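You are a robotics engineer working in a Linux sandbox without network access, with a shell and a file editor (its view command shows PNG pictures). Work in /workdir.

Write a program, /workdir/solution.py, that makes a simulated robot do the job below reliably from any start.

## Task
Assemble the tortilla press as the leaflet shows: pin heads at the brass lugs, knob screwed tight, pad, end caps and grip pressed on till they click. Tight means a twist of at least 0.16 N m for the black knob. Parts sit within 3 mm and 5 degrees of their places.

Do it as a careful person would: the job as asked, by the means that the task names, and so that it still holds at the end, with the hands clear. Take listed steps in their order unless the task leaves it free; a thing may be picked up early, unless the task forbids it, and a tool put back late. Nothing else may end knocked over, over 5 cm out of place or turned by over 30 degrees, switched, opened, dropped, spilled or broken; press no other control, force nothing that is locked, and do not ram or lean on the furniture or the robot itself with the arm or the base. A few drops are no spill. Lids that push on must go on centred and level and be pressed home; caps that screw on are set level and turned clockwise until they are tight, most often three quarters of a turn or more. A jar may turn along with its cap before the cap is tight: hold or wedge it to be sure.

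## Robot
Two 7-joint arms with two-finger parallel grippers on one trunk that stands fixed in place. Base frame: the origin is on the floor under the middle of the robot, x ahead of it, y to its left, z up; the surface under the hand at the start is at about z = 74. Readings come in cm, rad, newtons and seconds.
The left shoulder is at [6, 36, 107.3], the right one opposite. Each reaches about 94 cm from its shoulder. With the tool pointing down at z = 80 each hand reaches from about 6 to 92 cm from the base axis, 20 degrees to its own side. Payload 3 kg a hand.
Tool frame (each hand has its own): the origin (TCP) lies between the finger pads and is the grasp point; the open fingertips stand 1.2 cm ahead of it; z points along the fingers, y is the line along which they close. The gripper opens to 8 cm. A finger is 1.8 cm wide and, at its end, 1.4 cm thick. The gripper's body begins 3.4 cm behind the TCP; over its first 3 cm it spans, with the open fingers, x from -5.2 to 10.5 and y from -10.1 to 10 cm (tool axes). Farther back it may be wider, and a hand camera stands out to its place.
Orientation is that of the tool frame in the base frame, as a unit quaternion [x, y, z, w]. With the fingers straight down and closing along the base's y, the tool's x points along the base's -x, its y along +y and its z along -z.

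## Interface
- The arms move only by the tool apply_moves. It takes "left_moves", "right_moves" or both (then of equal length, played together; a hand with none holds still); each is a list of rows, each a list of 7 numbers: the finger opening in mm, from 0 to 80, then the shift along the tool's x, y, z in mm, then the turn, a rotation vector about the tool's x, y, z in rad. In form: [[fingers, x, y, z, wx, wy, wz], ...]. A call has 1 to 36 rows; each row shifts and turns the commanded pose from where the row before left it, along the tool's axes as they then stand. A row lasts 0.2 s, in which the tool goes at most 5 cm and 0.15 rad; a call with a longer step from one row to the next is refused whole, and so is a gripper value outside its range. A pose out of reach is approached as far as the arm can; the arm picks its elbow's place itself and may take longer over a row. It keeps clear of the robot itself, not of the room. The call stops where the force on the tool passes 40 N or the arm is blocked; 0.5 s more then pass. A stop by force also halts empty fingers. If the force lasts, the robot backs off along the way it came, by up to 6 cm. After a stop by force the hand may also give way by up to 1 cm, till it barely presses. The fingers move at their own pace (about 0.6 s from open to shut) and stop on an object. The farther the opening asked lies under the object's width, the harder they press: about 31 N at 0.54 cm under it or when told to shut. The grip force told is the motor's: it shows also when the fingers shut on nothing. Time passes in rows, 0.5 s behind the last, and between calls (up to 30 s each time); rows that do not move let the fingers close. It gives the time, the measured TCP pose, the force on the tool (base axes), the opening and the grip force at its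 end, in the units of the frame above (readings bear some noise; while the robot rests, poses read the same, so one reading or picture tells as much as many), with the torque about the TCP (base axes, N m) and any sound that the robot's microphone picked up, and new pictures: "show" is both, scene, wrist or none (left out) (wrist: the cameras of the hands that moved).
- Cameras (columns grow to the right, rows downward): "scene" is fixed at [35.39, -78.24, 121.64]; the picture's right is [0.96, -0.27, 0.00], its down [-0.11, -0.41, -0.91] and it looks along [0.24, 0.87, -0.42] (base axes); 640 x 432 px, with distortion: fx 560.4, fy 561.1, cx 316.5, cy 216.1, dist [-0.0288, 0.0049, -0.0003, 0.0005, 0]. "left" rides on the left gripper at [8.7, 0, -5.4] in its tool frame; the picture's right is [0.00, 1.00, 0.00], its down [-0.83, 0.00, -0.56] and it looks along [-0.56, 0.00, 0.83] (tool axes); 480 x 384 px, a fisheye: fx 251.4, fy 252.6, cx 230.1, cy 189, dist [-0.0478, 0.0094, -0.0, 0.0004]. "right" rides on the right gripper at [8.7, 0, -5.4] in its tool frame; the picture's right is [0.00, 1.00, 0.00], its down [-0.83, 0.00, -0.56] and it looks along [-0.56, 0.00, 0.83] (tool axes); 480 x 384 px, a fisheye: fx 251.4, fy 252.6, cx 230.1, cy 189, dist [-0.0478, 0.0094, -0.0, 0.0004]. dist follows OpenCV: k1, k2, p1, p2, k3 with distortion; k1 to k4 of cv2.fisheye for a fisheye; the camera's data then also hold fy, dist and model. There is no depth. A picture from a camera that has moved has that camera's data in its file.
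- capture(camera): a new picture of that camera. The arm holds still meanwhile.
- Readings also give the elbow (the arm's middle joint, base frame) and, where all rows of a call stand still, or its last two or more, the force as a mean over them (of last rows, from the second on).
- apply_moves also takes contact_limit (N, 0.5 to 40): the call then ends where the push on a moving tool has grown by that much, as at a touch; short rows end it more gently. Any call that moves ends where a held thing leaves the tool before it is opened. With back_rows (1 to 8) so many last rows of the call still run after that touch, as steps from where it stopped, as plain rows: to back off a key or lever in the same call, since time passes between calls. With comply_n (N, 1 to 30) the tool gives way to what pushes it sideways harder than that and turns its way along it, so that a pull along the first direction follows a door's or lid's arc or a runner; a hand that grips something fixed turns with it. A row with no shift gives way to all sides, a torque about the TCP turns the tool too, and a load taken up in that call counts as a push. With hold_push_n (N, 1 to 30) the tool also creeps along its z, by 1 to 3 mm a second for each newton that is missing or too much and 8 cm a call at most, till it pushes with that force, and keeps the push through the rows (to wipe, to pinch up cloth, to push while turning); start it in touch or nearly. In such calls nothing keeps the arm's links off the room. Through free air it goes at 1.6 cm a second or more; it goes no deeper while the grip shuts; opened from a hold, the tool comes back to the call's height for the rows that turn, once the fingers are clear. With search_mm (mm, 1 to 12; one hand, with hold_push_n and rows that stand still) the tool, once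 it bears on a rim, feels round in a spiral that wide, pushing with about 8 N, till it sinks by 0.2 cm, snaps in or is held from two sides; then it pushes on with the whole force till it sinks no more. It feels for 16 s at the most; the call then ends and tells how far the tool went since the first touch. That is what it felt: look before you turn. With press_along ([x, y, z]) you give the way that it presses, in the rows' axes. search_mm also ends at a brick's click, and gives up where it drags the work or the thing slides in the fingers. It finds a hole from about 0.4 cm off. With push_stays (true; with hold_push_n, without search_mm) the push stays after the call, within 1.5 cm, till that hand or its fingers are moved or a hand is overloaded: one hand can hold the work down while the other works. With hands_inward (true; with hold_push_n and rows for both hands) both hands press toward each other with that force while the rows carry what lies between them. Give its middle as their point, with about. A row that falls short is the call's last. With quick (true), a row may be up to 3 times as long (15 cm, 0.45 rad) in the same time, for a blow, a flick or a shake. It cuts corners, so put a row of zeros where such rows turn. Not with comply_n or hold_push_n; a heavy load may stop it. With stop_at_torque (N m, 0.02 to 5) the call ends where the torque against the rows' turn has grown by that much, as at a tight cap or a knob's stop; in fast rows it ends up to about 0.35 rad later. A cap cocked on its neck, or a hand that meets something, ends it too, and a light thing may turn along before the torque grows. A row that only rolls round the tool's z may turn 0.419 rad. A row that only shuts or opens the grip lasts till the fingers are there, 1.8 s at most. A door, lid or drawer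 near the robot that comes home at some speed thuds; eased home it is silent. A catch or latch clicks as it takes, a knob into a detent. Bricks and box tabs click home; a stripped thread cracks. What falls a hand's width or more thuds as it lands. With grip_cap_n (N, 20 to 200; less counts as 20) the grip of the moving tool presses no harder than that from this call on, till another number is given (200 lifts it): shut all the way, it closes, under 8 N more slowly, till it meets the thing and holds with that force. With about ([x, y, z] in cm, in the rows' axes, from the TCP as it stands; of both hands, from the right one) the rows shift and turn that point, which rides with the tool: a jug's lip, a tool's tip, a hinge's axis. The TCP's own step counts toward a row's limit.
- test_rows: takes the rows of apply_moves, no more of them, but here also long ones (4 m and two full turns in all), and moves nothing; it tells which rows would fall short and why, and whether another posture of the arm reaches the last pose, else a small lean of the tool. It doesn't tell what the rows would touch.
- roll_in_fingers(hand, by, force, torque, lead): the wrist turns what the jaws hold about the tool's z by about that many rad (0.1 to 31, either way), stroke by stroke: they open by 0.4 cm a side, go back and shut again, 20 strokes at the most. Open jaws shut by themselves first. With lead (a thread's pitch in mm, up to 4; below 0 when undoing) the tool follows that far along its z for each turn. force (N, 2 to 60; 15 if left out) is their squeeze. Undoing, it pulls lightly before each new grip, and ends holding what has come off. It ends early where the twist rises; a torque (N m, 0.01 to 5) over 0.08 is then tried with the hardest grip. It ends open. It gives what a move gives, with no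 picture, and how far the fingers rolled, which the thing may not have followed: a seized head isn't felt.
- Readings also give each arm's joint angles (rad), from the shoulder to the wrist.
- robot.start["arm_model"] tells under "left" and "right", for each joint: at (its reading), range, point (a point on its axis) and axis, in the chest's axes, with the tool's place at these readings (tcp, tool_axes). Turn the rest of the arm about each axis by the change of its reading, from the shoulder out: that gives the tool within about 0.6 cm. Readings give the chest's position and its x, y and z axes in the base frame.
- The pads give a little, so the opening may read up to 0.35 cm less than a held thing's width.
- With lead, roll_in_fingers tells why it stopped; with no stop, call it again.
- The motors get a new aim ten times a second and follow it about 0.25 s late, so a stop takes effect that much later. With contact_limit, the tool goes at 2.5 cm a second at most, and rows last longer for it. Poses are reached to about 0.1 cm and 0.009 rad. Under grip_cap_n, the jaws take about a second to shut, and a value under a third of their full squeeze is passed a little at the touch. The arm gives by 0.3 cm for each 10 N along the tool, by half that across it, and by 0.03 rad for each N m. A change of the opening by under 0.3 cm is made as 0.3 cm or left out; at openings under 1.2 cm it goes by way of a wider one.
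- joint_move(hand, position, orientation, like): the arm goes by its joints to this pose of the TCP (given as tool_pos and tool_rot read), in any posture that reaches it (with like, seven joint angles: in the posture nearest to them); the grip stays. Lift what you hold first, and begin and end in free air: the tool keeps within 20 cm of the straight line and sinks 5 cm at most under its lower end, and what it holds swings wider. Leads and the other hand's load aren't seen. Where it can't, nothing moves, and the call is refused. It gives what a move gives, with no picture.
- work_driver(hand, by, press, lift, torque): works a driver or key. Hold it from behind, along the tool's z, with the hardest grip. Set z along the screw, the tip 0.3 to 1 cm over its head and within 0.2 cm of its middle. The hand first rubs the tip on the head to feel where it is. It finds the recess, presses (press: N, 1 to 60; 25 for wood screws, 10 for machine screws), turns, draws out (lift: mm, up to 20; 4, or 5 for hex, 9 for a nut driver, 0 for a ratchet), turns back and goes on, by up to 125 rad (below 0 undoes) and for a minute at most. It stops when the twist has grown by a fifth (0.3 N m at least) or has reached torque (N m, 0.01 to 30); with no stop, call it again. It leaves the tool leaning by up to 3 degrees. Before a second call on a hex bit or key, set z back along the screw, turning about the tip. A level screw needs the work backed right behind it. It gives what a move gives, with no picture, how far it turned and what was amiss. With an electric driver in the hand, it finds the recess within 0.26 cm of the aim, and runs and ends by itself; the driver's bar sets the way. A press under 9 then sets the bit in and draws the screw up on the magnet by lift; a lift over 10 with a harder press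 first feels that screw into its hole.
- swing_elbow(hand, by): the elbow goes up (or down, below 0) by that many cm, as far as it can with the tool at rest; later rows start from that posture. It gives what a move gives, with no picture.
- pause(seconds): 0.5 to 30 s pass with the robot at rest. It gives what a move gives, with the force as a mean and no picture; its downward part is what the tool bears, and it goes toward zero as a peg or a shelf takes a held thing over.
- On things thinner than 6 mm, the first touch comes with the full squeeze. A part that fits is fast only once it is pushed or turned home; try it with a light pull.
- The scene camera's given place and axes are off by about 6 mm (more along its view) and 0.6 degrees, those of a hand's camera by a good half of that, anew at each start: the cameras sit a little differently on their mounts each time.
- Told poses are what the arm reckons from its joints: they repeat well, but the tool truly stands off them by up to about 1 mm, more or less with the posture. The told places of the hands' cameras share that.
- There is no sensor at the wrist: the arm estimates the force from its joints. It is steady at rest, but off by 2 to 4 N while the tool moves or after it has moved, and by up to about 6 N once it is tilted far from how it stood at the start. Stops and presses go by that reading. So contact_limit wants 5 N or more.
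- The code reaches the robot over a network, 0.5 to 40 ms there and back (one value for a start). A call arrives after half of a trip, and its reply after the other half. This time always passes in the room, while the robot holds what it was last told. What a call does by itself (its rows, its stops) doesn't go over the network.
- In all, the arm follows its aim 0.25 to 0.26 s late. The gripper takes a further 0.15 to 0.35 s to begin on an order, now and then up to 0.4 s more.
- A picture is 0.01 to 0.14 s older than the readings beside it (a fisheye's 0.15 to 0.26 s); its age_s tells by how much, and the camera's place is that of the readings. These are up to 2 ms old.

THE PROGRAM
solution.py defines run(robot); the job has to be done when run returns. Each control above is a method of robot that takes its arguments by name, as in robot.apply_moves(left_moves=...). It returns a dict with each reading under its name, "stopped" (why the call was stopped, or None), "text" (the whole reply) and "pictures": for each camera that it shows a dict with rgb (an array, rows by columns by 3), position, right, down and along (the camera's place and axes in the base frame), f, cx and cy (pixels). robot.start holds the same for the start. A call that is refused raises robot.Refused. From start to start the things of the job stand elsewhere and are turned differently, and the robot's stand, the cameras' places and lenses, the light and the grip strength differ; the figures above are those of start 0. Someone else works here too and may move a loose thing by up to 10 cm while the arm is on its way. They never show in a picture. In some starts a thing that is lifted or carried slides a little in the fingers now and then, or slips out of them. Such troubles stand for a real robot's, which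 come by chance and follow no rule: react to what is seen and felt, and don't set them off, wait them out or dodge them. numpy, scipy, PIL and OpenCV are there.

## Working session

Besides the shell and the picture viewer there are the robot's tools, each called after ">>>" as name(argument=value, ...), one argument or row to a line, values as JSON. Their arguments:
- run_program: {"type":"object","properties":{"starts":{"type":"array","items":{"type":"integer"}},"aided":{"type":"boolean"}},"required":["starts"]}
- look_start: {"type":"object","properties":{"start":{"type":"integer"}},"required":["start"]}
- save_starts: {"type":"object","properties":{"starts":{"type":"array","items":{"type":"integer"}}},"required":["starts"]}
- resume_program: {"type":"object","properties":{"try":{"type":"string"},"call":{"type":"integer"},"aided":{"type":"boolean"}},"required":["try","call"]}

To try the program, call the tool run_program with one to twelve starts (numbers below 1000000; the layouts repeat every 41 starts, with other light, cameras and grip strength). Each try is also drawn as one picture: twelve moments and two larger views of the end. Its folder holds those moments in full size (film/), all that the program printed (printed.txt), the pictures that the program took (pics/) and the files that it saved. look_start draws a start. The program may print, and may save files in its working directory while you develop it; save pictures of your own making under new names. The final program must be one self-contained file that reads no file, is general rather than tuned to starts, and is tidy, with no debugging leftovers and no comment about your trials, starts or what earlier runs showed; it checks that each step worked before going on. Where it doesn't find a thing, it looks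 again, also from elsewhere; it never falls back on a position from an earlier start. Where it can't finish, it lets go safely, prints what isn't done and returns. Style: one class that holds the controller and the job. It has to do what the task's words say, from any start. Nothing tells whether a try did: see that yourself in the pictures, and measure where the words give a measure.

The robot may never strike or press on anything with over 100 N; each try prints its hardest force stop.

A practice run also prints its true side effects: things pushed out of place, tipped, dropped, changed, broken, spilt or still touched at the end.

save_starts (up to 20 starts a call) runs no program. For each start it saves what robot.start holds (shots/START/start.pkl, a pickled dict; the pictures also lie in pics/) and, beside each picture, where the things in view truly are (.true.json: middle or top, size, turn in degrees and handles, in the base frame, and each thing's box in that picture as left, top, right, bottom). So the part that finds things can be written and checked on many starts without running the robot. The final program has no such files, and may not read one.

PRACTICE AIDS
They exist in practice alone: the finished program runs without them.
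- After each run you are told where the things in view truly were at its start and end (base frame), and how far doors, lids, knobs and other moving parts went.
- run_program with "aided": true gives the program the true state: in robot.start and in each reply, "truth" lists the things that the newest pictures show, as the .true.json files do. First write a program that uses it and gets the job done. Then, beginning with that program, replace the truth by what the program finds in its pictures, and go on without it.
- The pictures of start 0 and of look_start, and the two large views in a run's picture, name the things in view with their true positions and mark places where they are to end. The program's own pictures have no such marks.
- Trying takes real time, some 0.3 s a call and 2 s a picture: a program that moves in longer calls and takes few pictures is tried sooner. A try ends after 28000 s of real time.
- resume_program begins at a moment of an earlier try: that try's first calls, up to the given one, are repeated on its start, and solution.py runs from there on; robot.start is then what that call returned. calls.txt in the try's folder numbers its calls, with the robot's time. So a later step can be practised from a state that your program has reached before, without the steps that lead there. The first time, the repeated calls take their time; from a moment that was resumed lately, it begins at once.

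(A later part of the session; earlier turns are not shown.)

```bash
cd /workdir && cat src/a_geometry.py src/b_seeing.py
```

```text
"""Assembles the tortilla press in the leaflet's order, guided by the two hand cameras.

Lengths are in cm and angles in degrees; a pose is a 4 x 4 matrix. Parts are found by fitting
their edges to the pictures. A step that goes wrong raises RuntimeError and is taken up again.
"""
from contextlib import suppress
from itertools import islice, product
from types import SimpleNamespace

import cv2
import numpy as np
from numpy.linalg import inv, norm
from scipy.spatial.transform import Rotation

X, Y, Z = range(3)


# ---------------------------------------------------------------- poses and solids

def unit(v):
    return v / (norm(v, axis=-1, keepdims=True) + 1e-12)


def shift(x=0.0, y=0.0, z=0.0):
    pose = np.eye(4)
    pose[:3, 3] = x, y, z
    return pose


def twist(vector):
    """The pose made of a shift and a rotation vector in rad."""
    pose = shift(*vector[:3])
    pose[:3, :3] = Rotation.from_rotvec(vector[3:]).as_matrix()
    return pose


def untwist(pose):
    return np.r_[pose[:3, 3], Rotation.from_matrix(pose[:3, :3]).as_rotvec()]


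def turn(axis, degrees):
    return twist(np.eye(6)[3 + axis] * np.radians(degrees))


def carry(pose, points):
    """Points of a frame in its parent's; a stack of poses gives a stack of point sets."""
    origin = pose[:3, 3] if pose.ndim == 2 else pose[..., None, :3, 3]
    return np.asarray(points) @ pose[..., :3, :3].swapaxes(-1, -2) + origin


def azimuth(way):
    return np.degrees(np.arctan2(way[..., Y], way[..., X]))


def heading(pose):
    """A pose's turn about the vertical: by its y axis, unless that stands upright."""
    return np.where(np.abs(pose[..., Z, Y]) < 0.9, azimuth(pose[..., Y]) - 90, azimuth(pose[..., X]))


def level(pose, height):
    """An upright pose over the same spot that is turned the same way."""
    return shift(*pose[:2, 3], height) @ turn(Z, heading(pose))


def apart(a, b):
    return norm(a[:2, 3] - b[:2, 3])


def circle(radius, n, centre=(0, 0), phase=0.0):
    angles = (np.arange(n) + phase) * 2 * np.pi / n
    return np.array(centre) + radius * np.column_stack([np.cos(angles), np.sin(angles)])


def loft(axis, *sections):
    """A convex solid through (height, outline) sections that are stacked along an axis."""
    return np.array([np.insert(np.array(outline, float), axis, h, axis=1) for h, outline in sections])


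def rectangle(x0, x1, y0, y1):
    return [(x0, y0), (x1, y0), (x1, y1), (x0, y1)]


def prism(axis, outline, low, high):
    return loft(axis, (low, outline), (high, outline))


def box(x0, x1, y0, y1, z0, z1):
    return prism(Z, rectangle(x0, x1, y0, y1), z0, z1)


def lathe(axis, profile, n=24, centre=(0, 0)):
    return loft(axis, *[(h, circle(radius, n, centre)) for h, radius in profile])


def ring(axis, height, facing, radius, centre=(0, 0), n=16):
    """A round mark on a face, such as the rim of a hole."""
    return loft(axis, (height + 0.03 * facing, circle(radius, n, centre)))[0], np.eye(3)[axis] * facing


def make_shape(solids, rings=(), step=0.25):
    """Points along all edges, with the faces that meet there, and the solids' bounding planes. Very long edges
    count less, or they would drown out a part's ends."""
    edges, planes = [], []
    for index, solid in enumerate(solids):
        following = np.roll(solid, -1, axis=1)
        middles = (solid[:-1] + following[1:]) / 2
        sides = unit(np.cross(following[1:] - solid[:-1], solid[1:] - following[:-1]))
        sides *= np.sign(((middles - solid.mean((0, 1))) * sides).sum(-1))[..., None]
        end = unit(np.cross(solid[0, 1] - solid[0, 0], solid[0, 2] - solid[0, 1]))
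        end *= np.sign(end @ (solid[-1, 0] - solid[0, 0]))
        faces = np.concatenate([0 * sides[:1] - end, sides, 0 * sides[:1] + end])
        edges += [(solid, following, faces[:-1], faces[1:], index),
                  (solid[:-1], solid[1:], sides, np.roll(sides, 1, axis=1), index)]
        normals = np.vstack([-end, end, sides.reshape(-1, 3)])
        planes.append((normals, (normals * np.vstack([solid[0, 0], solid[-1, 0], middles.reshape(-1, 3)])).sum(1)))
    edges += [(rim, np.roll(rim, -1, axis=0), 0 * rim + facing, 0 * rim + facing, -1) for rim, facing in rings]
    start, stop, front, back = (np.vstack([edge[k].reshape(-1, 3) for edge in edges]) for k in range(4))
    owner = np.concatenate([np.full(edge[0].size // 3, edge[4]) for edge in edges])
    length = norm(stop - start, axis=1)
    count = np.maximum(1, np.round(length / step)).astype(int)
    of = np.repeat(np.arange(len(start)), count)
    along = np.concatenate([(np.arange(n) + 0.5) / n for n in count])
    centre = (start.min(0) + start.max(0)) / 2
    return SimpleNamespace(
        points=start[of] + (stop - start)[of] * along[:, None], tangent=unit(stop - start)[of],
        length=(length / count)[of], stress=np.where(length > 15, 0.25, 1)[of], front=front[of], back=back[of],
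        owner=owner[of], crease=(((front * back).sum(1) < 0.8) | (owner < 0))[of], planes=planes, solids=solids,
        rings=rings, corners=start, centre=centre, radius=norm(start - centre, axis=1).max())


def hidden(shape, points, eye, owner=None, grow=0.02):
    """Which of the points the shape hides from the eye; all in the shape's own frame."""
    result = np.zeros(len(points), bool)
    if (norm(np.cross(unit(points - eye), shape.centre - eye), axis=1) < shape.radius + grow).any():
        for index, (normals, offsets) in enumerate(shape.planes):
            rate = (eye - points) @ normals.T + 1e-9
            crossing = (offsets + grow - points @ normals.T) / rate
            enters = np.where(rate < 0, crossing, 0).max(1, initial=0)
            leaves = np.where(rate > 0, crossing, 1).min(1, initial=1)
            result |= (enters < leaves) & (owner != index)
    return result


def finger_shape(opening):
    """Both fingers in the tool frame."""
    def section(side, inner, outer):
        return rectangle(-0.9, 0.9, side * (opening / 2 + inner), side * (opening / 2 + outer))
    pieces = (-0.6, (0, 1.45), 0.9, (0, 1.45)), (-2.2, (1.7, 3), -0.6, (0.7, 1.7)), (-3.4, (1.7, 3.1), -2.2, (1.7, 3))
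    return make_shape([loft(Z, (low, section(side, *below)), (high, section(side, *above)))
                       for side in (-1, 1) for low, below, high, above in pieces], step=0.6)


# The edges of the open fingers that stand out best in the hand's own camera.
FINGER_LINES = np.array([[(0.9, 4.12, 0.89), (0.9, 5.31, 0.89)], [(0.9, 4.91, -0.45), (0.9, 4.91, 0.75)],
                         [(0.9, 5.42, -0.4), (0.9, 5.42, 0.75)], [(-0.86, 4.12, -0.59), (-0.86, 4.72, -0.59)],
                         [(-0.66, 4.82, -0.59), (0.7, 4.82, -0.59)]])
FINGER_EDGES = make_shape([], [(ends * [1, side, 1], unit(np.array([1, 0, -1])))
                               for side in (-1, 1) for ends in FINGER_LINES])


# ---------------------------------------------------------------- the kit

TABLE, BOARD = 74.0, 75.4                # heights of the table top and of the board's top
BOARD_HALF = np.array([18.0, 41.0])
SLAB = make_shape([box(-18, 18, -41, 41, TABLE - BOARD, 0)], step=1.0)
LUG, LUG_SIDE = 10.4, 2.12               # a lug's distance from the base's middle, and its outer face
SHORT, TALL = shift(-LUG, 0, 3.85), shift(LUG, 0, 6.6)
STUD = (-2.0, -5.2)
UPRIGHT = np.eye(4)
DOWN = turn(Y, 180)                      # the tool pointing down, its camera toward -x
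FLIPS = np.array([DOWN, turn(Z, 180) @ DOWN])

# How a part's colour stands out from wood, as weights of log(G), log(R/G) and log(G/B).
RED, BLACK, WHITE = (0, 2.5, 0), (-1.3, -1.3, -0.4), (1, -1, -3)
STEEL, BROWN = (0, -2, -4), (-2, 3, 0)


def lugs_shape():
    solids, rings = [box(LUG - 0.75, LUG + 0.75, -0.86, 0.86, 2.15, 5.77)], []
    for x, _, z in (SHORT[:3, 3], TALL[:3, 3]):
        solids.append(box(np.sign(x) * 8, x + np.sign(x) * 1.18, -LUG_SIDE, LUG_SIDE, 1.2, 2.15))
        arch = [(x - 1.18, 2.15), (x + 1.18, 2.15), *circle(1.18, 24, (x, z + 0.03))[:13]]
        for side in (-1, 1):
            solids.append(prism(Y, arch, side * 0.86, side * LUG_SIDE))
            rings += [ring(Y, side * LUG_SIDE, side, 0.43, (x, z)), ring(Y, side * 0.86, -side, 0.43, (x, z))]
    return make_shape(solids, rings)


LUGS, DISC = lugs_shape(), make_shape([lathe(Z, [(1.2, 8.49), (2.15, 8.49)], 72)], [ring(Z, 2.38, 1, 8.23, n=72)])


def lid_shape():
    solids = [lathe(Z, [(0, 8.46), (0.76, 8.46)], 72), lathe(Z, [(0.76, 7.42), (1, 7.42)], 72),
              box(-7, 7, -0.8, 0.8, 1, 2.75), box(1 - LUG, -7, -0.8, 0.8, 1, 2.18),
              prism(Y, circle(1.1, 24, (-LUG, 1.45)), -0.8, 0.8), lathe(Z, [(1, 0.3), (2.15, 0.3)], 16, STUD)]
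    solids += [box(x - 0.22, x + 0.22, -0.8, 0.8, 2.75, 3.0) for x in (-2.33, 1.35)]
    return make_shape(solids, [ring(Y, side * 0.8, side, 0.43, (-LUG, 1.45)) for side in (-1, 1)])


def kind(shape, colour, outline, posts, rests, grasp=(0, 0, 0), width=0.0, yaws=(0, 180), even=False):
    """A kind of part. outline: its length and width from above; posts: (x, y, radius, top) of upright
    cylinders that hold it; rests: (height, roll, pitch) of the ways it may lie, the wanted one first;
    grasp: where the TCP takes it, width: the opening then, and yaws: the hand's turns on it, the best
    first; even: whether it is the same for all those turns."""
    return SimpleNamespace(
        shape=shape, colour=np.array(colour, np.float32), outline=outline, posts=np.array(posts, float), width=width,
        rests=[shift(z=height) @ turn(X, roll) @ turn(Y, pitch) for height, roll, pitch in rests], even=even,
        grasps=np.array([shift(*grasp) @ turn(Z, yaw) @ DOWN for yaw in yaws]))


KINDS = {
    "base": kind(make_shape(LUGS.solids + DISC.solids, LUGS.rings + DISC.rings), STEEL, (16, 16),
                 [(0, 0, 8.5, 2.4)] + [(lug[X, 3], y, 1.7, lug[Z, 3] + 1.2) for lug in (SHORT, TALL) for y in (-1, 1)],
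                 [(0, 0, 0)]),
    "lid": kind(lid_shape(), RED, (16, 16), [(0, 0, 8.5, 1)] + [(x, 0, 1.3, 3) for x in np.linspace(-LUG, 6, 6)],
                [(0, 0, 0)], (-0.6, 0, 2.3), 1.6),
    "pin": kind(make_shape([lathe(X, [(-1.12, 0.78), (-0.98, 0.89), (0, 0.89)]),
                            lathe(X, [(0, 0.35), (5.33, 0.35), (5.77, 0.18)])]),
                STEEL, (7.4, 1.2), [(-0.5, 0, 1.1, 0.9), (2, 0, 0.8, 0.4), (4.8, 0, 1, 0.4)],
                [(1.6, 0, 0), (0.9, 0, 5.6)], (-0.95, 0, 0.62), 1.7),
    "cap": kind(make_shape([prism(X, circle(0.89, 6), -0.88, 0.88)], [ring(X, 0.88, 1, 0.4)], 0.15),
                BLACK, (2.1, 2.1), [(0, 0, 1.3, 0.8)], [(0.8, 0, 0), (0.9, 0, 90), (0.9, 0, -90)],
                (-0.15, 0, 0.68), 1.72, (180,)),
    "pad": kind(make_shape([box(-1.5, 1.5, -1.15, 1.15, 1.25, 1.8), box(-1.5, 1.5, -1.15, -0.85, 0, 1.25),
                            box(-1.5, 1.5, 0.85, 1.15, 0, 1.25)], step=0.2),
                WHITE, (3, 3), [(0, 0, 1.9, 1.8)], [(0, 0, 0), (1.15, 90, 0), (1.8, 180, 0), (1.5, 0, 90)],
                (0, 0, 1.7), 2.25, even=True),
    "knob": kind(make_shape([lathe(Z, [(0.8, 1.55), (2.58, 1.55), (2.8, 1.4)]), lathe(Z, [(0, 1.0), (0.8, 1.0)])],
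                            [ring(Z, 0, -1, 0.35)]),
                 BLACK, (3.4, 3.4), [(0, 0, 1.7, 2.8)], [(0, 0, 0), (1.57, 90, 0), (2.8, 180, 0)],
                 (0, 0, 2.0), 3.17, range(0, 360, 45), even=True),
    "lever": kind(make_shape([box(-7.4, 11.4, -0.8, 0.8, -0.8, 0.8),
                              lathe(X, [(-11.4, 0.3), (-11, 0.55), (-7.4, 0.55)])],
                             [ring(Y, side * 0.8, side, 0.43, (LUG, 0)) for side in (-1, 1)]),
                  STEEL, (23, 1.8), [(x, 0, 1.1, 0.8) for x in np.linspace(-10.6, 10.6, 13)],
                  [(0.8, 0, 0), (0.8, 90, 0)], (3.0, 0, 0.55), 1.58),
    "grip": kind(make_shape([prism(X, circle(1.407, 8, phase=0.5), -4.25, 4.25)], [ring(X, 4.25, 1, 0.6)]),
                 BROWN, (8.8, 2.8), [(x, 0, 1.5, 1.3) for x in (-3.2, -1.1, 1.1, 3.2)],
                 [(1.3, 0, 0), (4.25, 0, 90), (4.25, 0, -90)], (0.5, 0, 0.3), 2.57),
}
CRADLE = np.array([(1.0, 0, 1.2, 0.2), (4.3, 0, 1.2, 0.2)])     # the posts on which a pin waits
AHEAD, BELOW = (1, 0, 0), (0, 0, -1)


def step(name, host, seat, way, entry, joint):
    """A step of the leaflet: the part goes along way, in its own axes, to the seat on its host. It first meets
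    the host entry cm before that; joint is that place. seat and joint are in the base's frame."""
    return SimpleNamespace(name=name, kind=KINDS[name], host=host, seat=seat, way=np.array(way), entry=entry,
                           joint=joint)


def hinge(lug, roll):
    """The steps for a pin and its cap. Both are rolled about their axis, which keeps the fingers off the lid's rim."""
    return [step("pin", "base", lug @ shift(y=-LUG_SIDE) @ turn(Y, roll) @ turn(Z, 90), AHEAD, 5.8, lug),
            step("cap", "base", lug @ shift(0, 3.51, -0.07) @ turn(Y, roll) @ turn(Z, -90), AHEAD, 1.05, lug)]


LID, LEVER = shift(z=2.4), shift(z=6.6)
STEPS = [step("lid", "base", LID, BELOW, 2.3, SHORT),
         *hinge(SHORT, -7),
         step("pad", "lid", LID @ shift(-0.5, 0, 1.48), BELOW, 1.55, LID @ shift(-0.5, 0, 2.7)),
         step("knob", "lid", LID @ shift(*STUD, 1.45), BELOW, 0.6, LID @ shift(*STUD, 2)),
         step("lever", "base", LEVER, BELOW, 2.0, TALL),
         *hinge(TALL, 0),
         step("grip", "lever", LEVER @ shift(-11.65), AHEAD, 4.0, LEVER @ shift(-11.4))]
PLAY = {"lid": (4, 0, 2.7), "lever": (-6, 0, 0.4)}      # the parts that can swing a little, and where to pinch them
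LONG = "lever", "grip"                   # the parts that look much the same when they are off along their length
BEHIND_HEAD = -9.9                       # how far before its seat a cap is when it has passed the pin's head
# How a second hand may stand behind the tall lugs; by leaning it makes room for the first.
BACKSTOPS = np.array([shift(LUG + 2.25, 0, 6.0) @ turn(X, roll) @ flip for roll in (0, -14, 14) for flip in FLIPS])


# ---------------------------------------------------------------- seeing

# How far a part may be from its guessed pose: cm along, then degrees about, three axes.
LYING, STANDING = (1, 1, 0.002, 0.01, 0.01, 8), (0.4, 0.4, 0.002, 0.01, 0.01, 0.6)
SWINGING, HELD = (0.2, 0.1, 0.002, 0.01, 0.01, 1.5), (0.03, 0.05, 0.3, 1, 3, 0.5)
LEANING = (1, 1, 0.7, 6, 6, 8)
# The share of its edges by which a part counts as found: beyond doubt, a small one, one on its seat, a big one.
PLAIN, SEEN, SHOWING, GLIMPSED = 0.45, 0.36, 0.3, 0.25


def make_view(picture, tool, mount, screens, hand):
    """A hand camera's picture, ready for measuring. screens are the (shape, pose) pairs that stand in its way."""
    rgb = picture["rgb"].astype(np.float32)
    red, green, blue = cv2.split(np.log(cv2.GaussianBlur(rgb, (0, 0), 0.8) + 6))
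    return SimpleNamespace(
        tool=tool, camera=tool @ mount, focal=np.array([picture["f"], picture["fy"]]), bend=[*picture["dist"][::-1], 1],
        centre=np.array([picture["cx"], picture["cy"]]), tints=cv2.merge([green, red - green, green - blue]),
< truncated lines 290-334 >
...v(other_pose) @ pose
        index = index[~hidden(other, carry(relative, shape.points[index]), carry(relative, eye), grow=0.06)]
    points = shape.points[index]
    pixels = project(view, pose, points)
    stroke = project(view, pose, points + shape.tangent[index] * shape.length[index, None]) - pixels
    return SimpleNamespace(points=points, pixels=pixels, normals=unit(stroke[:, ::-1] * [-1, 1]),
                           crosswise=np.abs(shape.tangent[index, X]) < 0.7,
                           weights=norm(stroke, axis=1) * shape.stress[index] * np.where(rim[index], 1, 0.5))


def agreement(view, pixels, normals, blur):
    """From -1 to 1: how clearly the picture has an edge with these normals at these pixels."""
    if blur not in view.flows:
        smooth = cv2.GaussianBlur(view.tones, (0, 0), blur)
        across, down = cv2.Sobel(smooth, -1, 1, 0), cv2.Sobel(smooth, -1, 0, 1)
        xx, yy, xy = (across * across).sum(2), (down * down).sum(2), (across * down).sum(2)
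        view.flows[blur] = cv2.merge([xx - yy, 2 * xy]) / (xx + yy + 6 * np.median(xx + yy))[..., None]
    doubled = np.column_stack([normals[:, 0] ** 2 - normals[:, 1] ** 2, 2 * normals.prod(1)])
    return (sample(view.flows[blur], pixels) * doubled).sum(-1)


def snap(view, edge, reach):
    """How far along its normal each edge point finds the picture's edge, and how clear that is."""
    steps = np.arange(-reach - 1, reach + 1.1, 0.5)
    line = edge.pixels[:, None] + steps[:, None] * edge.normals[:, None]
    beside = edge.normals[:, None, ::-1] * [-1, 1]
    profile = sum(sample(view.tones, line + k * beside, cv2.INTER_CUBIC) for k in (-1, 0, 1))
    slope = norm(profile[:, 2:] - profile[:, :-2], axis=2)
    before, here, after, steps = slope[:, :-2], slope[:, 1:-1], slope[:, 2:], steps[2:-2]
    merit = ((here >= before) & (here > after)) * np.sqrt(here) * np.exp(-(steps / reach) ** 2)
    best = np.arange(len(merit)), merit.argmax(1)
    offset = steps[best[1]] + (before - after)[best] / np.minimum((before - 2 * here + after)[best], -1e-3) / 4
    found = edge.pixels + offset[:, None] * edge.normals
    return offset, agreement(view, found[None], edge.normals, 0.7)[0].clip(0) * (merit[best] > 0)


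def adjust(views, shape, place, spread, others=(), reaches=(6, 4, 3, 2, 2)):
    """Finds the values that lay a shape's edges on the pictures. place(values, k) is the shape's pose
    in view k; spread tells how far each value may plausibly lie from 0."""
    values, prior = np.zeros(len(spread)), np.diag(1 / np.square(spread))
    for reach in reaches:
        slopes, misses, weights = [np.zeros((0, len(spread)))], [[]], [[]]
        for k, view in enumerate(views):
            edge = outline(view, shape, place(values, k), others)
            if len(edge.points):
                offset, clarity = snap(view, edge, reach)
                moved = [project(view, place(values + step, k), edge.points) for step in np.eye(len(values)) * 1e-4]
                slopes.append(((np.array(moved) - edge.pixels) * edge.normals).sum(2).T / 1e-4)
                misses.append(offset)
                weights.append(clarity * edge.weights / 12)
        slopes, misses, weights = np.vstack(slopes), np.concatenate(misses), np.concatenate(weights)
        change = np.zeros(len(values))
        for _ in range(5):
            trusted = slopes.T * weights / (1 + ((misses - slopes @ change) * 4 / reach) ** 2)
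            change = np.linalg.solve(trusted @ slopes + prior, trusted @ misses - prior @ values)
        values += change
    return values


def judge(views, shape, pose, others=()):
    """A fit: the pose, the share of its edges that the pictures show, the evidence for it, and the share of its
    crosswise edges alone, which tells a long part from a mere line."""
    found, length = np.zeros((2, 2))
    for view in views:
        edge = outline(view, shape, pose, others)
        if len(edge.points):
            offset, clarity = snap(view, edge, 2)
            weights = np.array([edge.weights, edge.weights * edge.crosswise])
            found += weights @ (clarity * np.exp(-offset ** 2 / 3))
            length += weights.sum(1)
    share, ends = found / (length + 15)
    return SimpleNamespace(pose=pose, share=share, ends=ends, evidence=found[0] - 0.3 * length[0])


def best_of(fits):
    return max(fits, key=lambda fit: fit.evidence)


def refine(views, shape, pose, spread, pivot=None, others=()):
    """The fit near a pose. spread refers to the frame pivot, or else to the room's axes at the shape's middle."""
    pivot = shift(*carry(pose, shape.centre)) if pivot is None else pivot
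    inner = inv(pivot) @ pose
    values = adjust(views, shape, lambda values, k: pivot @ twist(values) @ inner,
                    np.r_[spread[:3], np.radians(spread[3:])], others)
    return judge(views, shape, pivot @ twist(values) @ inner, others)


def refit(views, shape, pose, rivals, spread, pivot=None, others=(), margin=1.2):
    """The fit near a pose, unless one near a rival pose is better by a margin."""
    same, *moved = (refine(views, shape, start, spread, pivot, others) for start in (pose, *rivals))
    best = max(moved, key=lambda fit: fit.share)
    return best if best.share > max(margin * same.share, GLIMPSED) else same


def search(views, shape, poses, moves, others=()):
    """Each pose shifted by that of the moves which suits the pictures best; the most promising first."""
    results = []
    for pose in poses:
        total, length = np.zeros(len(moves)), 15.0
        for view in views:
            edge = outline(view, shape, pose, others)
            if len(edge.points):
                slopes = [project(view, shift(*step) @ pose, edge.points) - edge.pixels for step in np.eye(3) / 2]
                blur = np.clip(round(0.2 * np.median(norm(slopes, axis=2).max(0)), 0), 1, 2)
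                pixels = edge.pixels + np.tensordot(moves * 2, slopes, 1)
                total += agreement(view, pixels, edge.normals, blur) @ edge.weights
                length += edge.weights.sum()
        results.append((total.max() / length, shift(*moves[total.argmax()]) @ pose))
    return [pose for _, pose in sorted(results, key=lambda result: -result[0])]


def lattice(reach, step, axes=np.eye(3)[:2]):
    """Shifts on a grid that some axes span."""
    ticks = np.arange(-round(reach / step), round(reach / step) + 1) * step
    return np.array(list(product(ticks, repeat=len(axes)))) @ axes


def hunt(views, shape, pose, others):
    """The likeliest pose of a shape that may have been pushed a little."""
    centre = shift(*pose[:3, 3])
    turned = [centre @ turn(Z, yaw) @ inv(centre) @ pose for yaw in (0, -1.5, 1.5, -3, 3, -4.5, 4.5)]
    return search(views, shape, turned, lattice(1.2, 0.15), others)[0]


def lengthwise(views, shape, fit, guess, spread, pivot=None, others=()):
    """The fit of a long part, or a clearly better one somewhere along it or along the guess that it came from.
    The sides look the same all the way, so the ends count extra."""
    drawn = [pose @ shift(x) for pose in (fit.pose, guess) for x in range(-10, 11)]
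    likely = search(views, shape, drawn, lattice(0.6, 0.1, guess[:3, [X]].T), others)[:3]
    fits = [fit] + [refine(views, shape, pose, spread, pivot, others) for pose in likely]
    return max(fits, key=lambda rival: rival.share + rival.ends / 2 + 0.13 * (rival is fit))


def fit_mount(picture, tool, hand):
    """How a camera truly sits in its tool's frame, judged by where it shows the open fingers."""
    told = np.eye(4)
    told[:3] = np.column_stack([picture[key] for key in ("right", "down", "along", "position")])
    views = [make_view(picture, UPRIGHT, inv(tool) @ told, [], hand)]
    rough = search(views, FINGER_EDGES, [UPRIGHT], lattice(1.3, 0.1, np.diag([1, 0.7, 1.1])))[0]
    fit = refine(views, FINGER_EDGES, rough, (0.3, 0.3, 0.3, 0.25, 0.25, 0.25), views[0].camera)
    return SimpleNamespace(pose=inv(fit.pose) @ views[0].camera, share=fit.share)


def true_up(views, shape, pose):
    """The slight move of a camera on its tool that makes its views of a thing from opposite sides agree."""
    def place(values, k):
        return views[k].tool @ inv(twist(values[:6])) @ inv(views[k].tool) @ pose @ twist(values[6:])
    spread = np.r_[0.015, 0.015, 0.015, np.radians([0.2, 0.4, 0.2]), STANDING[:3], np.radians(STANDING[3:])]
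    return twist(adjust(views, shape, place, spread, reaches=(6, 5, 4, 3, 2, 2))[:6])


def hole_ahead(views, shape, pose, others):
    """The pose of a cap or the grip, or that pose turned end for end if the other end looks more like a hole."""
    rim, facing = shape.rings[0]
    disc = np.array([rim * (1, size, size) for size in (0.3, 0.55, 0.8, 1.05)])
    contrasts = [[], []]
    for view in views:
        fitted = refine([view], shape, pose, LYING, others=others).pose
        for seen, way in zip(contrasts, (fitted, fitted @ turn(Z, 180))):
            if unit(carry(inv(way), view.camera[:3, 3]) - rim.mean(0)) @ facing > 0.2:
                seen.append(sample(view.tints, project(view, way, disc))[..., 0].std())
    return pose @ turn(Z, 180) if all(contrasts) and max(contrasts[1]) > 1.4 * max(contrasts[0]) else pose


def spots(views, kind, frame, half, step, bodies=()):
    """The likeliest places for a kind of part in the plane of a frame, by its colour and size from above."""
    grid = np.stack(np.meshgrid(*(np.arange(-h, h, step) for h in half), [0], indexing="ij"), -1)[:, :, 0]
    total, weight = np.zeros((2, *grid.shape[:2]))
    for view in views:
        pixels = project(view, frame, grid)
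        taken = sample(cover(view, [*view.screens, *bodies], 2), pixels, cv2.INTER_NEAREST)
        clear = in_frame(view, pixels) & (taken == 0)
        if clear.any():
            tint = sample(view.tints, pixels) @ kind.colour
            nearness = clear * (30 / norm(carry(frame, grid) - view.camera[:3, 3], axis=-1)) ** 6
            total += nearness * (tint - np.median(tint[clear]))
            weight += nearness
    known, top = (weight > 0).astype(np.float32), (total / (weight + 1e-9)).astype(np.float32)
    length, width = kind.outline
    band = np.clip(width / 2, 0.8, 2.5)
    ticks = step * np.arange(-(count := int((np.hypot(length, width) / 2 + band) / step)), count + 1)
    offsets = np.stack(np.meshgrid(ticks, ticks, [0], indexing="ij"), -1)[:, :, 0]
    best = np.full(top.shape, -9.0)
    for yaw in np.linspace(0, 180, 1 + int(min(2 * (length - width) / band, 45)), endpoint=False):
        u, v, _ = carry(turn(Z, -yaw), offsets).transpose(2, 0, 1)
        past_end, past_side = np.abs(u) - length / 2, np.abs(v) - width / 2
        outside = np.hypot(u, v) - width / 2 if length == width else np.maximum(past_end, past_side)
        sector = np.where(past_end > past_side, u > 0, 2 + (v > 0))
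        zones = [(outside <= 0) & (outside > -2 * band)]
        zones += [(outside > 0) & (outside < band) & (sector == k) for k in range(4)]
        amounts, shares = (np.array([cv2.filter2D(image, -1, zone / zone.sum(), borderType=cv2.BORDER_CONSTANT)
                                     for zone in zones]) for image in (top, known))
        means = amounts / np.maximum(shares, 0.3)
        best = np.maximum(best, (means[0] - (means[1:].max(0) + means[1:].mean(0)) / 2) * shares[0].clip(0, 0.6) / 0.6)
    size = 2 * int(min(max(width, 0.4 * length), 10) / step / 2 + 2) + 1
    peaks = [tuple(peak) for peak in np.argwhere(best == cv2.dilate(best, np.ones((size, size))))]
    return sorted(((best[peak], carry(frame, grid[peak])) for peak in peaks), key=lambda spot: -spot[0])


def settle(views, kind, point, ground, others=()):
    """The best fit of a part that lies about at a point, among all its ways to lie and turn."""
    shape, fits, size = kind.shape, [], min(kind.shape.radius, 15)
    eye = views[0].camera[:3, 3]
    for rest in kind.rests:
        centre = carry(rest, shape.centre)
        spot = shift(*eye + (point - eye) * (ground + centre - eye)[Z] / (point - eye)[Z])
        starts = [spot @ turn(Z, yaw) @ shift(*-centre) @ rest
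                  for yaw in np.linspace(0, 360, int(max(18, 8 * size)), endpoint=False)]
        likely = search(views, shape, starts, lattice(1, 1 / 7) * (1.1 + 0.12 * size), others)
        fits += [refine(views, shape, pose, LYING, others=others) for pose in likely[:6 if size < 5 else 4]]
        if kind.outline[0] > 2 * kind.outline[1] and abs(rest[Z, X]) < 0.5:
            best = best_of(fits).pose
            spot, along = shift(*carry(best, shape.centre)[:2], ground + centre[Z]), unit(best[:3, X] * [1, 1, 0])
            for yaw in (0, 180):
                way = spot @ turn(Z, azimuth(along) + yaw) @ shift(*-centre) @ rest
                way = search(views, shape, [way], lattice(0.45 * size, 0.1, along[None]), others)[0]
                fits += [refine(views, shape, pose, LYING, others=others)
                         for pose in (way, hunt(views, shape, way, others))]
    return best_of(fits)


def apart_from(view, bodies):
    """The view without the edges that placed shapes account for."""
    ignored = view.ignored.copy()
    for shape, pose in bodies:
        edge = outline(view, shape, pose, [body for body in bodies if body[0] is not shape])
        for x, y in edge.pixels.round().astype(int):
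            cv2.circle(ignored, (x, y), 3, 1, -1)
    return SimpleNamespace(**{**vars(view), "ignored": ignored})


def prop_up(views, kind, point, others):
    """The best fit of a fallen part at a point: it may lean on something, or lie on the press."""
    shape, rough = kind.shape, settle(views[:1], kind, point, BOARD + 1.5, others).pose
    centred = turn(Z, -heading(rough)) @ shift(*-carry(rough, shape.centre)) @ rough
    tilts = np.degrees(np.arcsin(np.linspace(0.2, 1, 5) * min(3 / shape.radius, 0.65)))
    ways = [(turn(Z, way) @ turn(Y, tilt) @ turn(Z, -way), BOARD) for way in range(0, 360, 45) for tilt in tilts]
    ways += [(UPRIGHT, BOARD + height) for height in (2.4, 3.4)]
    starts = []
    for (lean, ground), flip, yaw in product(ways, (0, 180), (-11, 0, 11)):
        pose = turn(Z, heading(rough) + flip + yaw) @ lean @ centred
        starts.append(shift(*point[:2], ground - carry(pose, shape.corners)[:, Z].min()) @ pose)
    likely = search(views, shape, starts, lattice(1, 0.1) * (1.3 + 0.17 * shape.radius), others)[:8]
    if kind.outline[0] > 20:
        high = settle(views, kind, point, BOARD + 5.6, others).pose
        high = shift(*high[:3, 3]) @ turn(Z, heading(high))
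        starts = [high @ turn(Z, flip) @ turn(Y, tilt) @ shift(x)
                  for flip, tilt, x in product((0, 180), range(-9, 10, 3), range(-4, 5, 2))]
        likely += search(views, shape, starts, lattice(1, 0.125, (high[:3, :3] * [1, 0.4, 0.6]).T), others)[:4]
    fits = [refine(views, shape, pose, LEANING, others=others) for pose in likely]
    return best_of(refine(views, shape, fit.pose, LEANING, others=others) for fit in fits)
```

```bash
cd /workdir && sed -n 18,68p src/b_seeing.py; cat src/c_planning.py
```

```text
        tool=tool, camera=tool @ mount, focal=np.array([picture["f"], picture["fy"]]), bend=[*picture["dist"][::-1], 1],
        centre=np.array([picture["cx"], picture["cy"]]), tints=cv2.merge([green, red - green, green - blue]),
        tones=cv2.GaussianBlur(np.sqrt(rgb + 8) * 16, (0, 0), 0.6), screens=list(screens), hand=hand, flows={},
        ignored=np.zeros(rgb.shape[:2], np.uint8))


def project(view, pose, points):
    """The pixels of points that are given in the frame pose."""
    points = carry(inv(view.camera) @ pose, points)
    radius = np.hypot(points[..., :1], points[..., 1:2]) + 1e-9
    angle = np.arctan2(radius, points[..., 2:])
    return points[..., :2] * angle * np.polyval(view.bend, angle ** 2) / radius * view.focal + view.centre


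def in_frame(view, pixels):
    """Which pixels lie in the lens's circle and clear of the gripper's body."""
    offset = pixels - view.centre
    return ((norm(offset, axis=-1) < 232) & (offset[..., 1] < 168 - offset[..., 0] ** 2 / 1000)
            & (pixels.min(-1) > 5) & (pixels[..., 0] < view.tones.shape[1] - 6))


def sample(image, pixels, how=cv2.INTER_LINEAR):
    return cv2.remap(image, pixels.astype(np.float32), None, how)


def cover(view, bodies, margin):
    """A mask of the pixels that the placed shapes take up."""
    mask = np.zeros(view.tones.shape[:2], np.uint8)
    for shape, pose in bodies:
        pixels = project(view, pose, shape.points).clip(-2000, 2000).astype(np.int32)
        for solid in range(len(shape.planes)):
            cv2.fillConvexPoly(mask, cv2.convexHull(pixels[shape.owner == solid]), 1)
    return cv2.dilate(mask, np.ones((2 * margin + 1,) * 2, np.uint8))


def outline(view, shape, pose, others=()):
    """The edge points of a placed shape that a view shows, with their pixels, normals and weights."""
    eye = carry(inv(pose), view.camera[:3, 3])
    ray = unit(eye - shape.points)
    front, back = (ray * shape.front).sum(1), (ray * shape.back).sum(1)
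    rim = front * back < 0
    index = np.flatnonzero(rim | (shape.crease & (np.minimum(front, back) > 0.15)))
    index = index[in_frame(view, project(view, pose, shape.points[index]))]
    index = index[view.ignored[tuple(project(view, pose, shape.points[index]).round().astype(int).T[::-1])] == 0]
    index = index[~hidden(shape, shape.points[index], eye, shape.owner[index])]
    for other, other_pose in [*view.screens, *others]:
        relative = inv(other_pose) @ pose
        index = index[~hidden(other, carry(relative, shape.points[index]), carry(relative, eye), grow=0.06)]
    points = shape.points[index]
    pixels = project(view, pose, points)
    stroke = project(view, pose, points + shape.tangent[index] * shape.length[index, None]) - pixels


# ---------------------------------------------------------------- reach and room

SIDE = {"left": 1, "right": -1}
OTHER = {"left": "right", "right": "left"}
SHOULDER = {hand: np.array([6.0, 36.0 * side, 107.3]) for hand, side in SIDE.items()}
PARK = {hand: shift(36, 39 * side, 103) @ DOWN for hand, side in SIDE.items()}
GAPE = 1.5                               # how much wider than a part the fingers come down on it
TOO_HARD = 10.0                          # the effort of a pose that can't be had
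CAMERA_EDGE = [(10.2, -1.5, -4.4), (10.2, 1.5, -4.4)]
PIN_PINCHES = [(shift(2.2, 0, 0.75), 0.7, 1.0), (shift(4.2, 0, 0.95), 0.7, 1.2),
               (shift(2.3, 0, 0.75) @ turn(Z, 90), 6.8, 1.5),
               *((shift(-0.6, 0, 0.6) @ turn(Z, yaw), 1.7, 1.3) for yaw in (-35, 35))]


def arm_line(hand, tools):
    """From the shoulder to the wrist."""
    return tools[..., :3, 3] - 21 * tools[..., :3, 2] - SHOULDER[hand]


def bearing(hand, tools):
    return azimuth(arm_line(hand, tools))


def wrist_roll(hand, tools):
    """The last joint's turn from the middle of its range. The nearer the wrist is, the steeper the forearm."""
    line = arm_line(hand, tools) * [1, 1, 0]
    forearm = unit(line) - [0, 0, 1] * (100 - norm(line, axis=-1, keepdims=True)) / 45
    return (azimuth(-(forearm[..., None] * tools[..., :3, :3]).sum(-2)) + 45 * SIDE[hand] + 180) % 360 - 180


def posture(hand, tool):
    """Joint angles to aim at: the elbow up, and never farther out than the shoulder. Close by, the upper arm leans
    back, and then it has to lean inward too."""
    across, line = -SIDE[hand] * np.radians(bearing(hand, tool)), arm_line(hand, tool)
    far, near = np.clip([(norm(line) - 40) / 15, (39 - norm(line)) / 4], 0, 1)
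    swing = far * max(across, 0) - near * max(0.7 - across, 0)
    sideways = -SIDE[hand] * np.cross(unit(line), tool[:3, Z])[Z]
    return [swing, 0, across - swing, 2, 1.4 * sideways, 0.6, np.radians(SIDE[hand] * wrist_roll(hand, tool) - 45)]


def berth(hand, tools, others):
    """How far the other wrist stays from this arm, seen from above; below 0 where they cross."""
    own, other = arm_line(hand, tools)[..., :2], arm_line(hand, others)[..., :2]
    way = unit(own)
    aside = SIDE[hand] * (way[..., 1] * other[..., 0] - way[..., 0] * other[..., 1])
    beyond = ((other - own) * way).sum(-1)
    return np.where(beyond > 0, np.hypot(aside, beyond), aside)


def hand_balls(opening):
    """(x, y, z, radius) of balls that stand for the gripper, its camera, its fingers and the wrist."""
    body = [(0, y, -5.9, 2.5) for y in np.linspace(-7.6, 7.6, 5)] + [(-3, 0, -6.6, 2.4), (8.4, 0, -6.3, 2.4)]
    fingers = [(0, side * (opening / 2 + out), z, 1.1) for side in (-1, 1) for out, z in ((0.7, 0.1), (2.2, -2.2))]
    return np.array(body + fingers + [(0, 0, -14, 5.5), (-8.8, 0, -21, 7)])


def price(*strains):
    """Turns strains, 0 at ease and 1 at a limit, into an effort."""
    strain = np.max(np.broadcast_arrays(0, *strains), axis=0)
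    return np.where(strain > 1, TOO_HARD + 2 * strain, strain ** 2)


def effort(hand, tools, board, others=None):
    """How near tool poses come to the arm's limits, to the other arm, to the wall at the board's left and to the
    leaflet, which leans away behind the board."""
    others, wanted = (PARK[OTHER[hand]], 23.5) if others is None else (others, 24.5)
    reach = norm(arm_line(hand, tools), axis=-1)
    between = np.minimum(berth(hand, tools, others), berth(OTHER[hand], others, tools))
    balls = carry(inv(board) @ tools, hand_balls(0)[:7, :3])
    overhang = (balls[..., X] - 0.45 * balls[..., Z]).max(-1) - BOARD_HALF[X]
    roll = np.abs(wrist_roll(hand, tools))
    outward = np.degrees(np.arcsin((tools[..., :2, 2] * unit(arm_line(hand, tools)[..., :2])).sum(-1)))
    return price((reach - 72) / 7, (38 - reach) / 8, (outward + 24 - reach) / 18, (roll - 120) / 32, roll / 600,
                 (wanted - between) / 5, (overhang + 2) / 2.5, (balls[..., Y].max(-1) - 53) / 4)


def within_reach(hand, tool):
    """A pose like this upright one that the arm takes with ease."""
    line = tool[:2, 3] - SHOULDER[hand][:2]
    tool = shift(*line * (np.clip(norm(line), 34, 75) / norm(line) - 1)) @ tool
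    roll = wrist_roll(hand, tool)
    return tool @ turn(Z, roll - np.clip(roll, -145, 145))


def posts_at(posts, pose):
    """Posts in the parent frame of a pose; the pose may be tipped over."""
    tops = carry(pose, posts[:, [0, 1, 3]])[:, Z] + posts[:, 2] * norm(pose[Z, :2])
    return np.column_stack([carry(pose, posts[:, [0, 1, 3]] * [1, 1, 0.5])[:, :2], posts[:, 2], tops])


def crowding(tools, opening, posts):
    """The effort of keeping the hand clear of posts."""
    balls = hand_balls(opening)
    centres, gaps = carry(tools, balls[:, :3]), np.inf
    for x, y, radius, top in posts:
        aside, above = np.hypot(centres[..., X] - x, centres[..., Y] - y) - radius, centres[..., Z] - top
        gaps = np.minimum(gaps, np.hypot(aside.clip(0), above.clip(0)) + np.maximum(aside, above).clip(None, 0))
    return price((1.2 - (gaps - balls[:, 3]).min(-1)) / 1.1)


def elbow_room(own, poses, posts):
    """The least gap, seen from above, between a part's posts at these poses and other posts."""
    centres, gaps = carry(poses, own[:, :3] * [1, 1, 0]), np.inf
    for x, y, radius, _ in posts:
        gaps = np.minimum(gaps, np.hypot(centres[..., X] - x, centres[..., Y] - y) - radius)
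    return (gaps - own[:, 2]).min(-1)


def inset(board, points):
    """How far points lie inside the board's edge."""
    return (BOARD_HALF - np.abs(carry(inv(board), points)[..., :2])).min(-1)


def on_table(board, point, kind):
    """Whether a kind of part could lie at a point: before the leaflet and, if it is big, on the board."""
    before_leaflet = abs(carry(inv(board), point)[X] + 2) < BOARD_HALF[X] + 3
    return before_leaflet and inset(board, point) > min(kind.shape.radius - 12, 0)


def rest_of(part):
    """The way to lie flat that is nearest to how a part lies or leans."""
    return max(part.kind.rests, key=lambda rest: rest[Z, :3] @ part.pose[Z, :3])


def right_side_up(part):
    return rest_of(part)[Z, Z] > 0.9


def lies_flat(part, board):
    """Whether a part lies level on the board, well inside its edge."""
    rest = rest_of(part)
    return (rest[Z, :3] @ part.pose[Z, :3] > 0.995 and abs(part.pose[Z, 3] - BOARD - rest[Z, 3]) < 0.5
            and inset(board, carry(part.pose, part.kind.shape.centre)) > 1.5)


def pinches(part):
    """(hub, width, effort) for the ways to pinch a part, the best first: the fingers close along the hub's y. One
    that is small or lies wrong is pinched by its middle, across or along its top; or askew, or by its top alone."""
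    if part.kind.shape.radius > 3 and right_side_up(part):
        found = [(part.kind.grasps[0] @ inv(DOWN), part.kind.width, 0)]
        return found + PIN_PINCHES * (part.name == "pin")
    top, found = part.pose[:3, Z if abs(part.pose[Z, Z]) < 0.7 else Y], []
    for depth, yaw in product((1.7, -0.45), (0, 90, 30, 60, 120, 150)):
        frame = inv(part.pose) @ shift(*carry(part.pose, part.kind.shape.centre)) @ turn(Z, azimuth(top) + yaw)
        corners = carry(inv(frame), part.kind.shape.corners)
        hub = frame @ shift(0.25, 0, max(corners[:, Z].min() + 1.5, corners[:, Z].max() - depth))
        found.append((hub, np.ptp(corners[:, Y]), 0.4 * (yaw > 0) + 0.8 * (depth < 0) + 1.2 * (yaw % 90 > 0)))
    return [(hub, width, extra) for hub, width, extra in found if width < 6]


def handles(part):
    """The ways to take a part just to move it. Off its middle, or leaning, the hand gets at it in tight places."""
    slides = {"grip": (0, -1.7, 1.3, -3.6, 2.8), "lever": (0, -2, 2, -4, 4, -6, 6, -8)}.get(part.name, (0, -0.7, 0.4))
    return [SimpleNamespace(grasps=hub @ shift(slide, 0, -0.7) @ turn(Y, lean) @ shift(z=0.7 + abs(lean) / 120) @ FLIPS,
                            width=width, extra=extra + 0.5 * abs(slide) ** 0.5 + abs(lean) / 30)
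            for hub, width, extra in pinches(part) for slide, lean in product(slides, (0, -20, 20, -40, 40))]


def stubbing(tools, opening, board):
    """Whether a fingertip, an end of the gripper or its camera would hit the board or the table."""
    ends = np.array([(0.9, opening / 2 + 1.45, 1.2), (3, 10, -3.4)])
    corners = carry(tools, np.vstack([CAMERA_EDGE, *(ends * (x, y, 1) for x, y in product((-1, 1), repeat=2))]))
    return (corners[..., Z] < np.where(inset(board, corners) > -0.2, BOARD, TABLE) + 0.05).any(-1)


def taking(kind, poses, board, posts, frames=UPRIGHT):
    """The efforts [..., hand, grasp] of picking a part up at these poses. The posts are given in frames."""
    tools, opening = poses[..., None, :, :] @ kind.grasps, min(kind.width + GAPE, 8.0)
    cramped = crowding(inv(frames)[..., None, :, :] @ tools, opening, posts)
    cramped = cramped + price(2 * stubbing(tools, opening, board))
    return np.stack([effort(hand, tools, board) + cramped for hand in SIDE], -2)


def backing(hand, presses, board, others):
    """The efforts [..., stop] of standing behind the press while the other hand pushes from the poses others."""
    return effort(hand, presses[..., None, :, :] @ BACKSTOPS, board, others) + np.abs(BACKSTOPS[:, Y, Z])


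def seating(step, presses, board):
    """The efforts [..., hand, grasp] of doing a step on the press at these poses."""
    backs = BEHIND_HEAD if step.name == "cap" else 0, step.entry + 1.5
    ends = [presses[..., None, :, :] @ (step.seat @ shift(*-step.way * back) @ step.kind.grasps) for back in backs]
    efforts = []
    for hand in SIDE:
        efforts.append(np.maximum(*(effort(hand, tools, board) for tools in ends)))
        if step.name == "grip":
            efforts[-1] += backing(OTHER[hand], presses, board, ends[0][..., :1, :, :]).min(-1, keepdims=True)
    return np.stack(efforts, -2) + (0 if step.kind.even else 0.3 * np.arange(len(step.kind.grasps)))


def pairing(kind, take, seat):
    """The efforts [..., hand, grasp] of taking a part and seating it with that same hold."""
    return take + (seat.min(-1, keepdims=True) if kind.even else seat)


def job_effort(presses, board, loose, done):
    """The effort of the steps that aren't done, with the base at these poses; a part may be put down on the way
    and taken anew."""
    own = np.vstack([KINDS["base"].posts] + [posts_at(step.kind.posts, step.seat) for step in STEPS if step.way[Z]])
    total, waiting = 0.0, list(loose)
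    for step in STEPS[done:]:
        seat = seating(step, presses, board)
        part = next((part for part in waiting if part.name == step.name), None)
        if part is None:
            total += seat.min((-1, -2))
            continue
        waiting = [other for other in waiting if other is not part]
        take = taking(step.kind, level(part.pose, BOARD + step.kind.rests[0][Z, 3]), board, own, presses)
        handed_over = take.min((-1, -2)) + seat.min((-1, -2)) + (4.0 if step.name == "lid" else 1.2)
        total += np.minimum(pairing(step.kind, take, seat).min((-1, -2)), handed_over)
    return total


def plan_drag(press, board, loose, posts, done, margin=2.0):
    """The best way to move the base, if any is worth it: a hand lifts a free pair of lugs a little, swings the base
    about the far foot, pulls or pushes it along and swings it again. Gives the hand, its grasp and the poses.
    These end early in a long pull, as the lugs creep in the fingers. A base that is hemmed in may pass other
    things more closely."""
    angles, lengths, own = np.arange(7) * 15, np.arange(9) * 2.0, KINDS["base"].posts
    pulls = np.array([[shift(sign * length) for length in lengths] for sign in (1, -1)])
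    least, plan = job_effort(press, board, loose, done), None
    bother = 2.5 if least < TOO_HARD else 0.2
    for lug in [SHORT] * (done == 0) + [TALL] * (done <= 6):
        foot = shift(-lug[X, 3])
        swings = np.array([[foot @ turn(Z, sign * angle) @ inv(foot) for angle in angles] for sign in (1, -1)])
        poses = press @ swings[:, :, None, None, None, None] @ pulls[:, :, None, None] @ swings
        _, first, _, pull, _, second = np.indices(poses.shape[:-2])
        footing = inset(board, (poses @ foot)[..., :3, 3])
        barred = footing < np.where(first + second, 1.0, min(1.0, footing.flat[0]))
        for room in (elbow_room(own, poses, [post]) for post in posts):
            barred |= room < min(margin, room.flat[0] - 0.1)
        standing = ~barred & (inset(board, carry(poses, [(-LUG, 0, 0), (LUG, 0, 0)])).min(-1) > 1.5)
        totals = np.full(barred.shape, np.inf)
        totals[standing] = job_effort(poses[standing], board, loose, done)
        totals += bother + 0.08 * (first + pull + second)
        for hand, grasp in product(SIDE, shift(lug[X, 3], 0, lug[Z, 3] - 1.85) @ FLIPS):
            efforts = effort(hand, poses @ grasp, board) + TOO_HARD * barred
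            worst = np.maximum.accumulate(efforts[:, :, :1, :1, :1, :1], 1)
            worst = np.maximum(worst, np.maximum.accumulate(efforts[..., :1, :1], 3))
            worst = np.maximum(worst, np.maximum.accumulate(efforts, 5))
            costs = np.where(worst < TOO_HARD, totals + worst, np.inf)
            if costs.min() < least:
                a, i, b, j, c, k = np.unravel_index(costs.argmin(), costs.shape)
                path = [*poses[a, :i, 0, 0, 0, 0], *poses[a, i, b, :j, 0, 0], *poses[a, i, b, j, c, :k + 1]]
                least, plan = costs.min(), (hand, grasp, path if j < 4 else path[:i + 4])
    if plan is None and least > TOO_HARD and margin > 1:
        return plan_drag(press, board, loose, posts, done, 0.7)
    return plan
```

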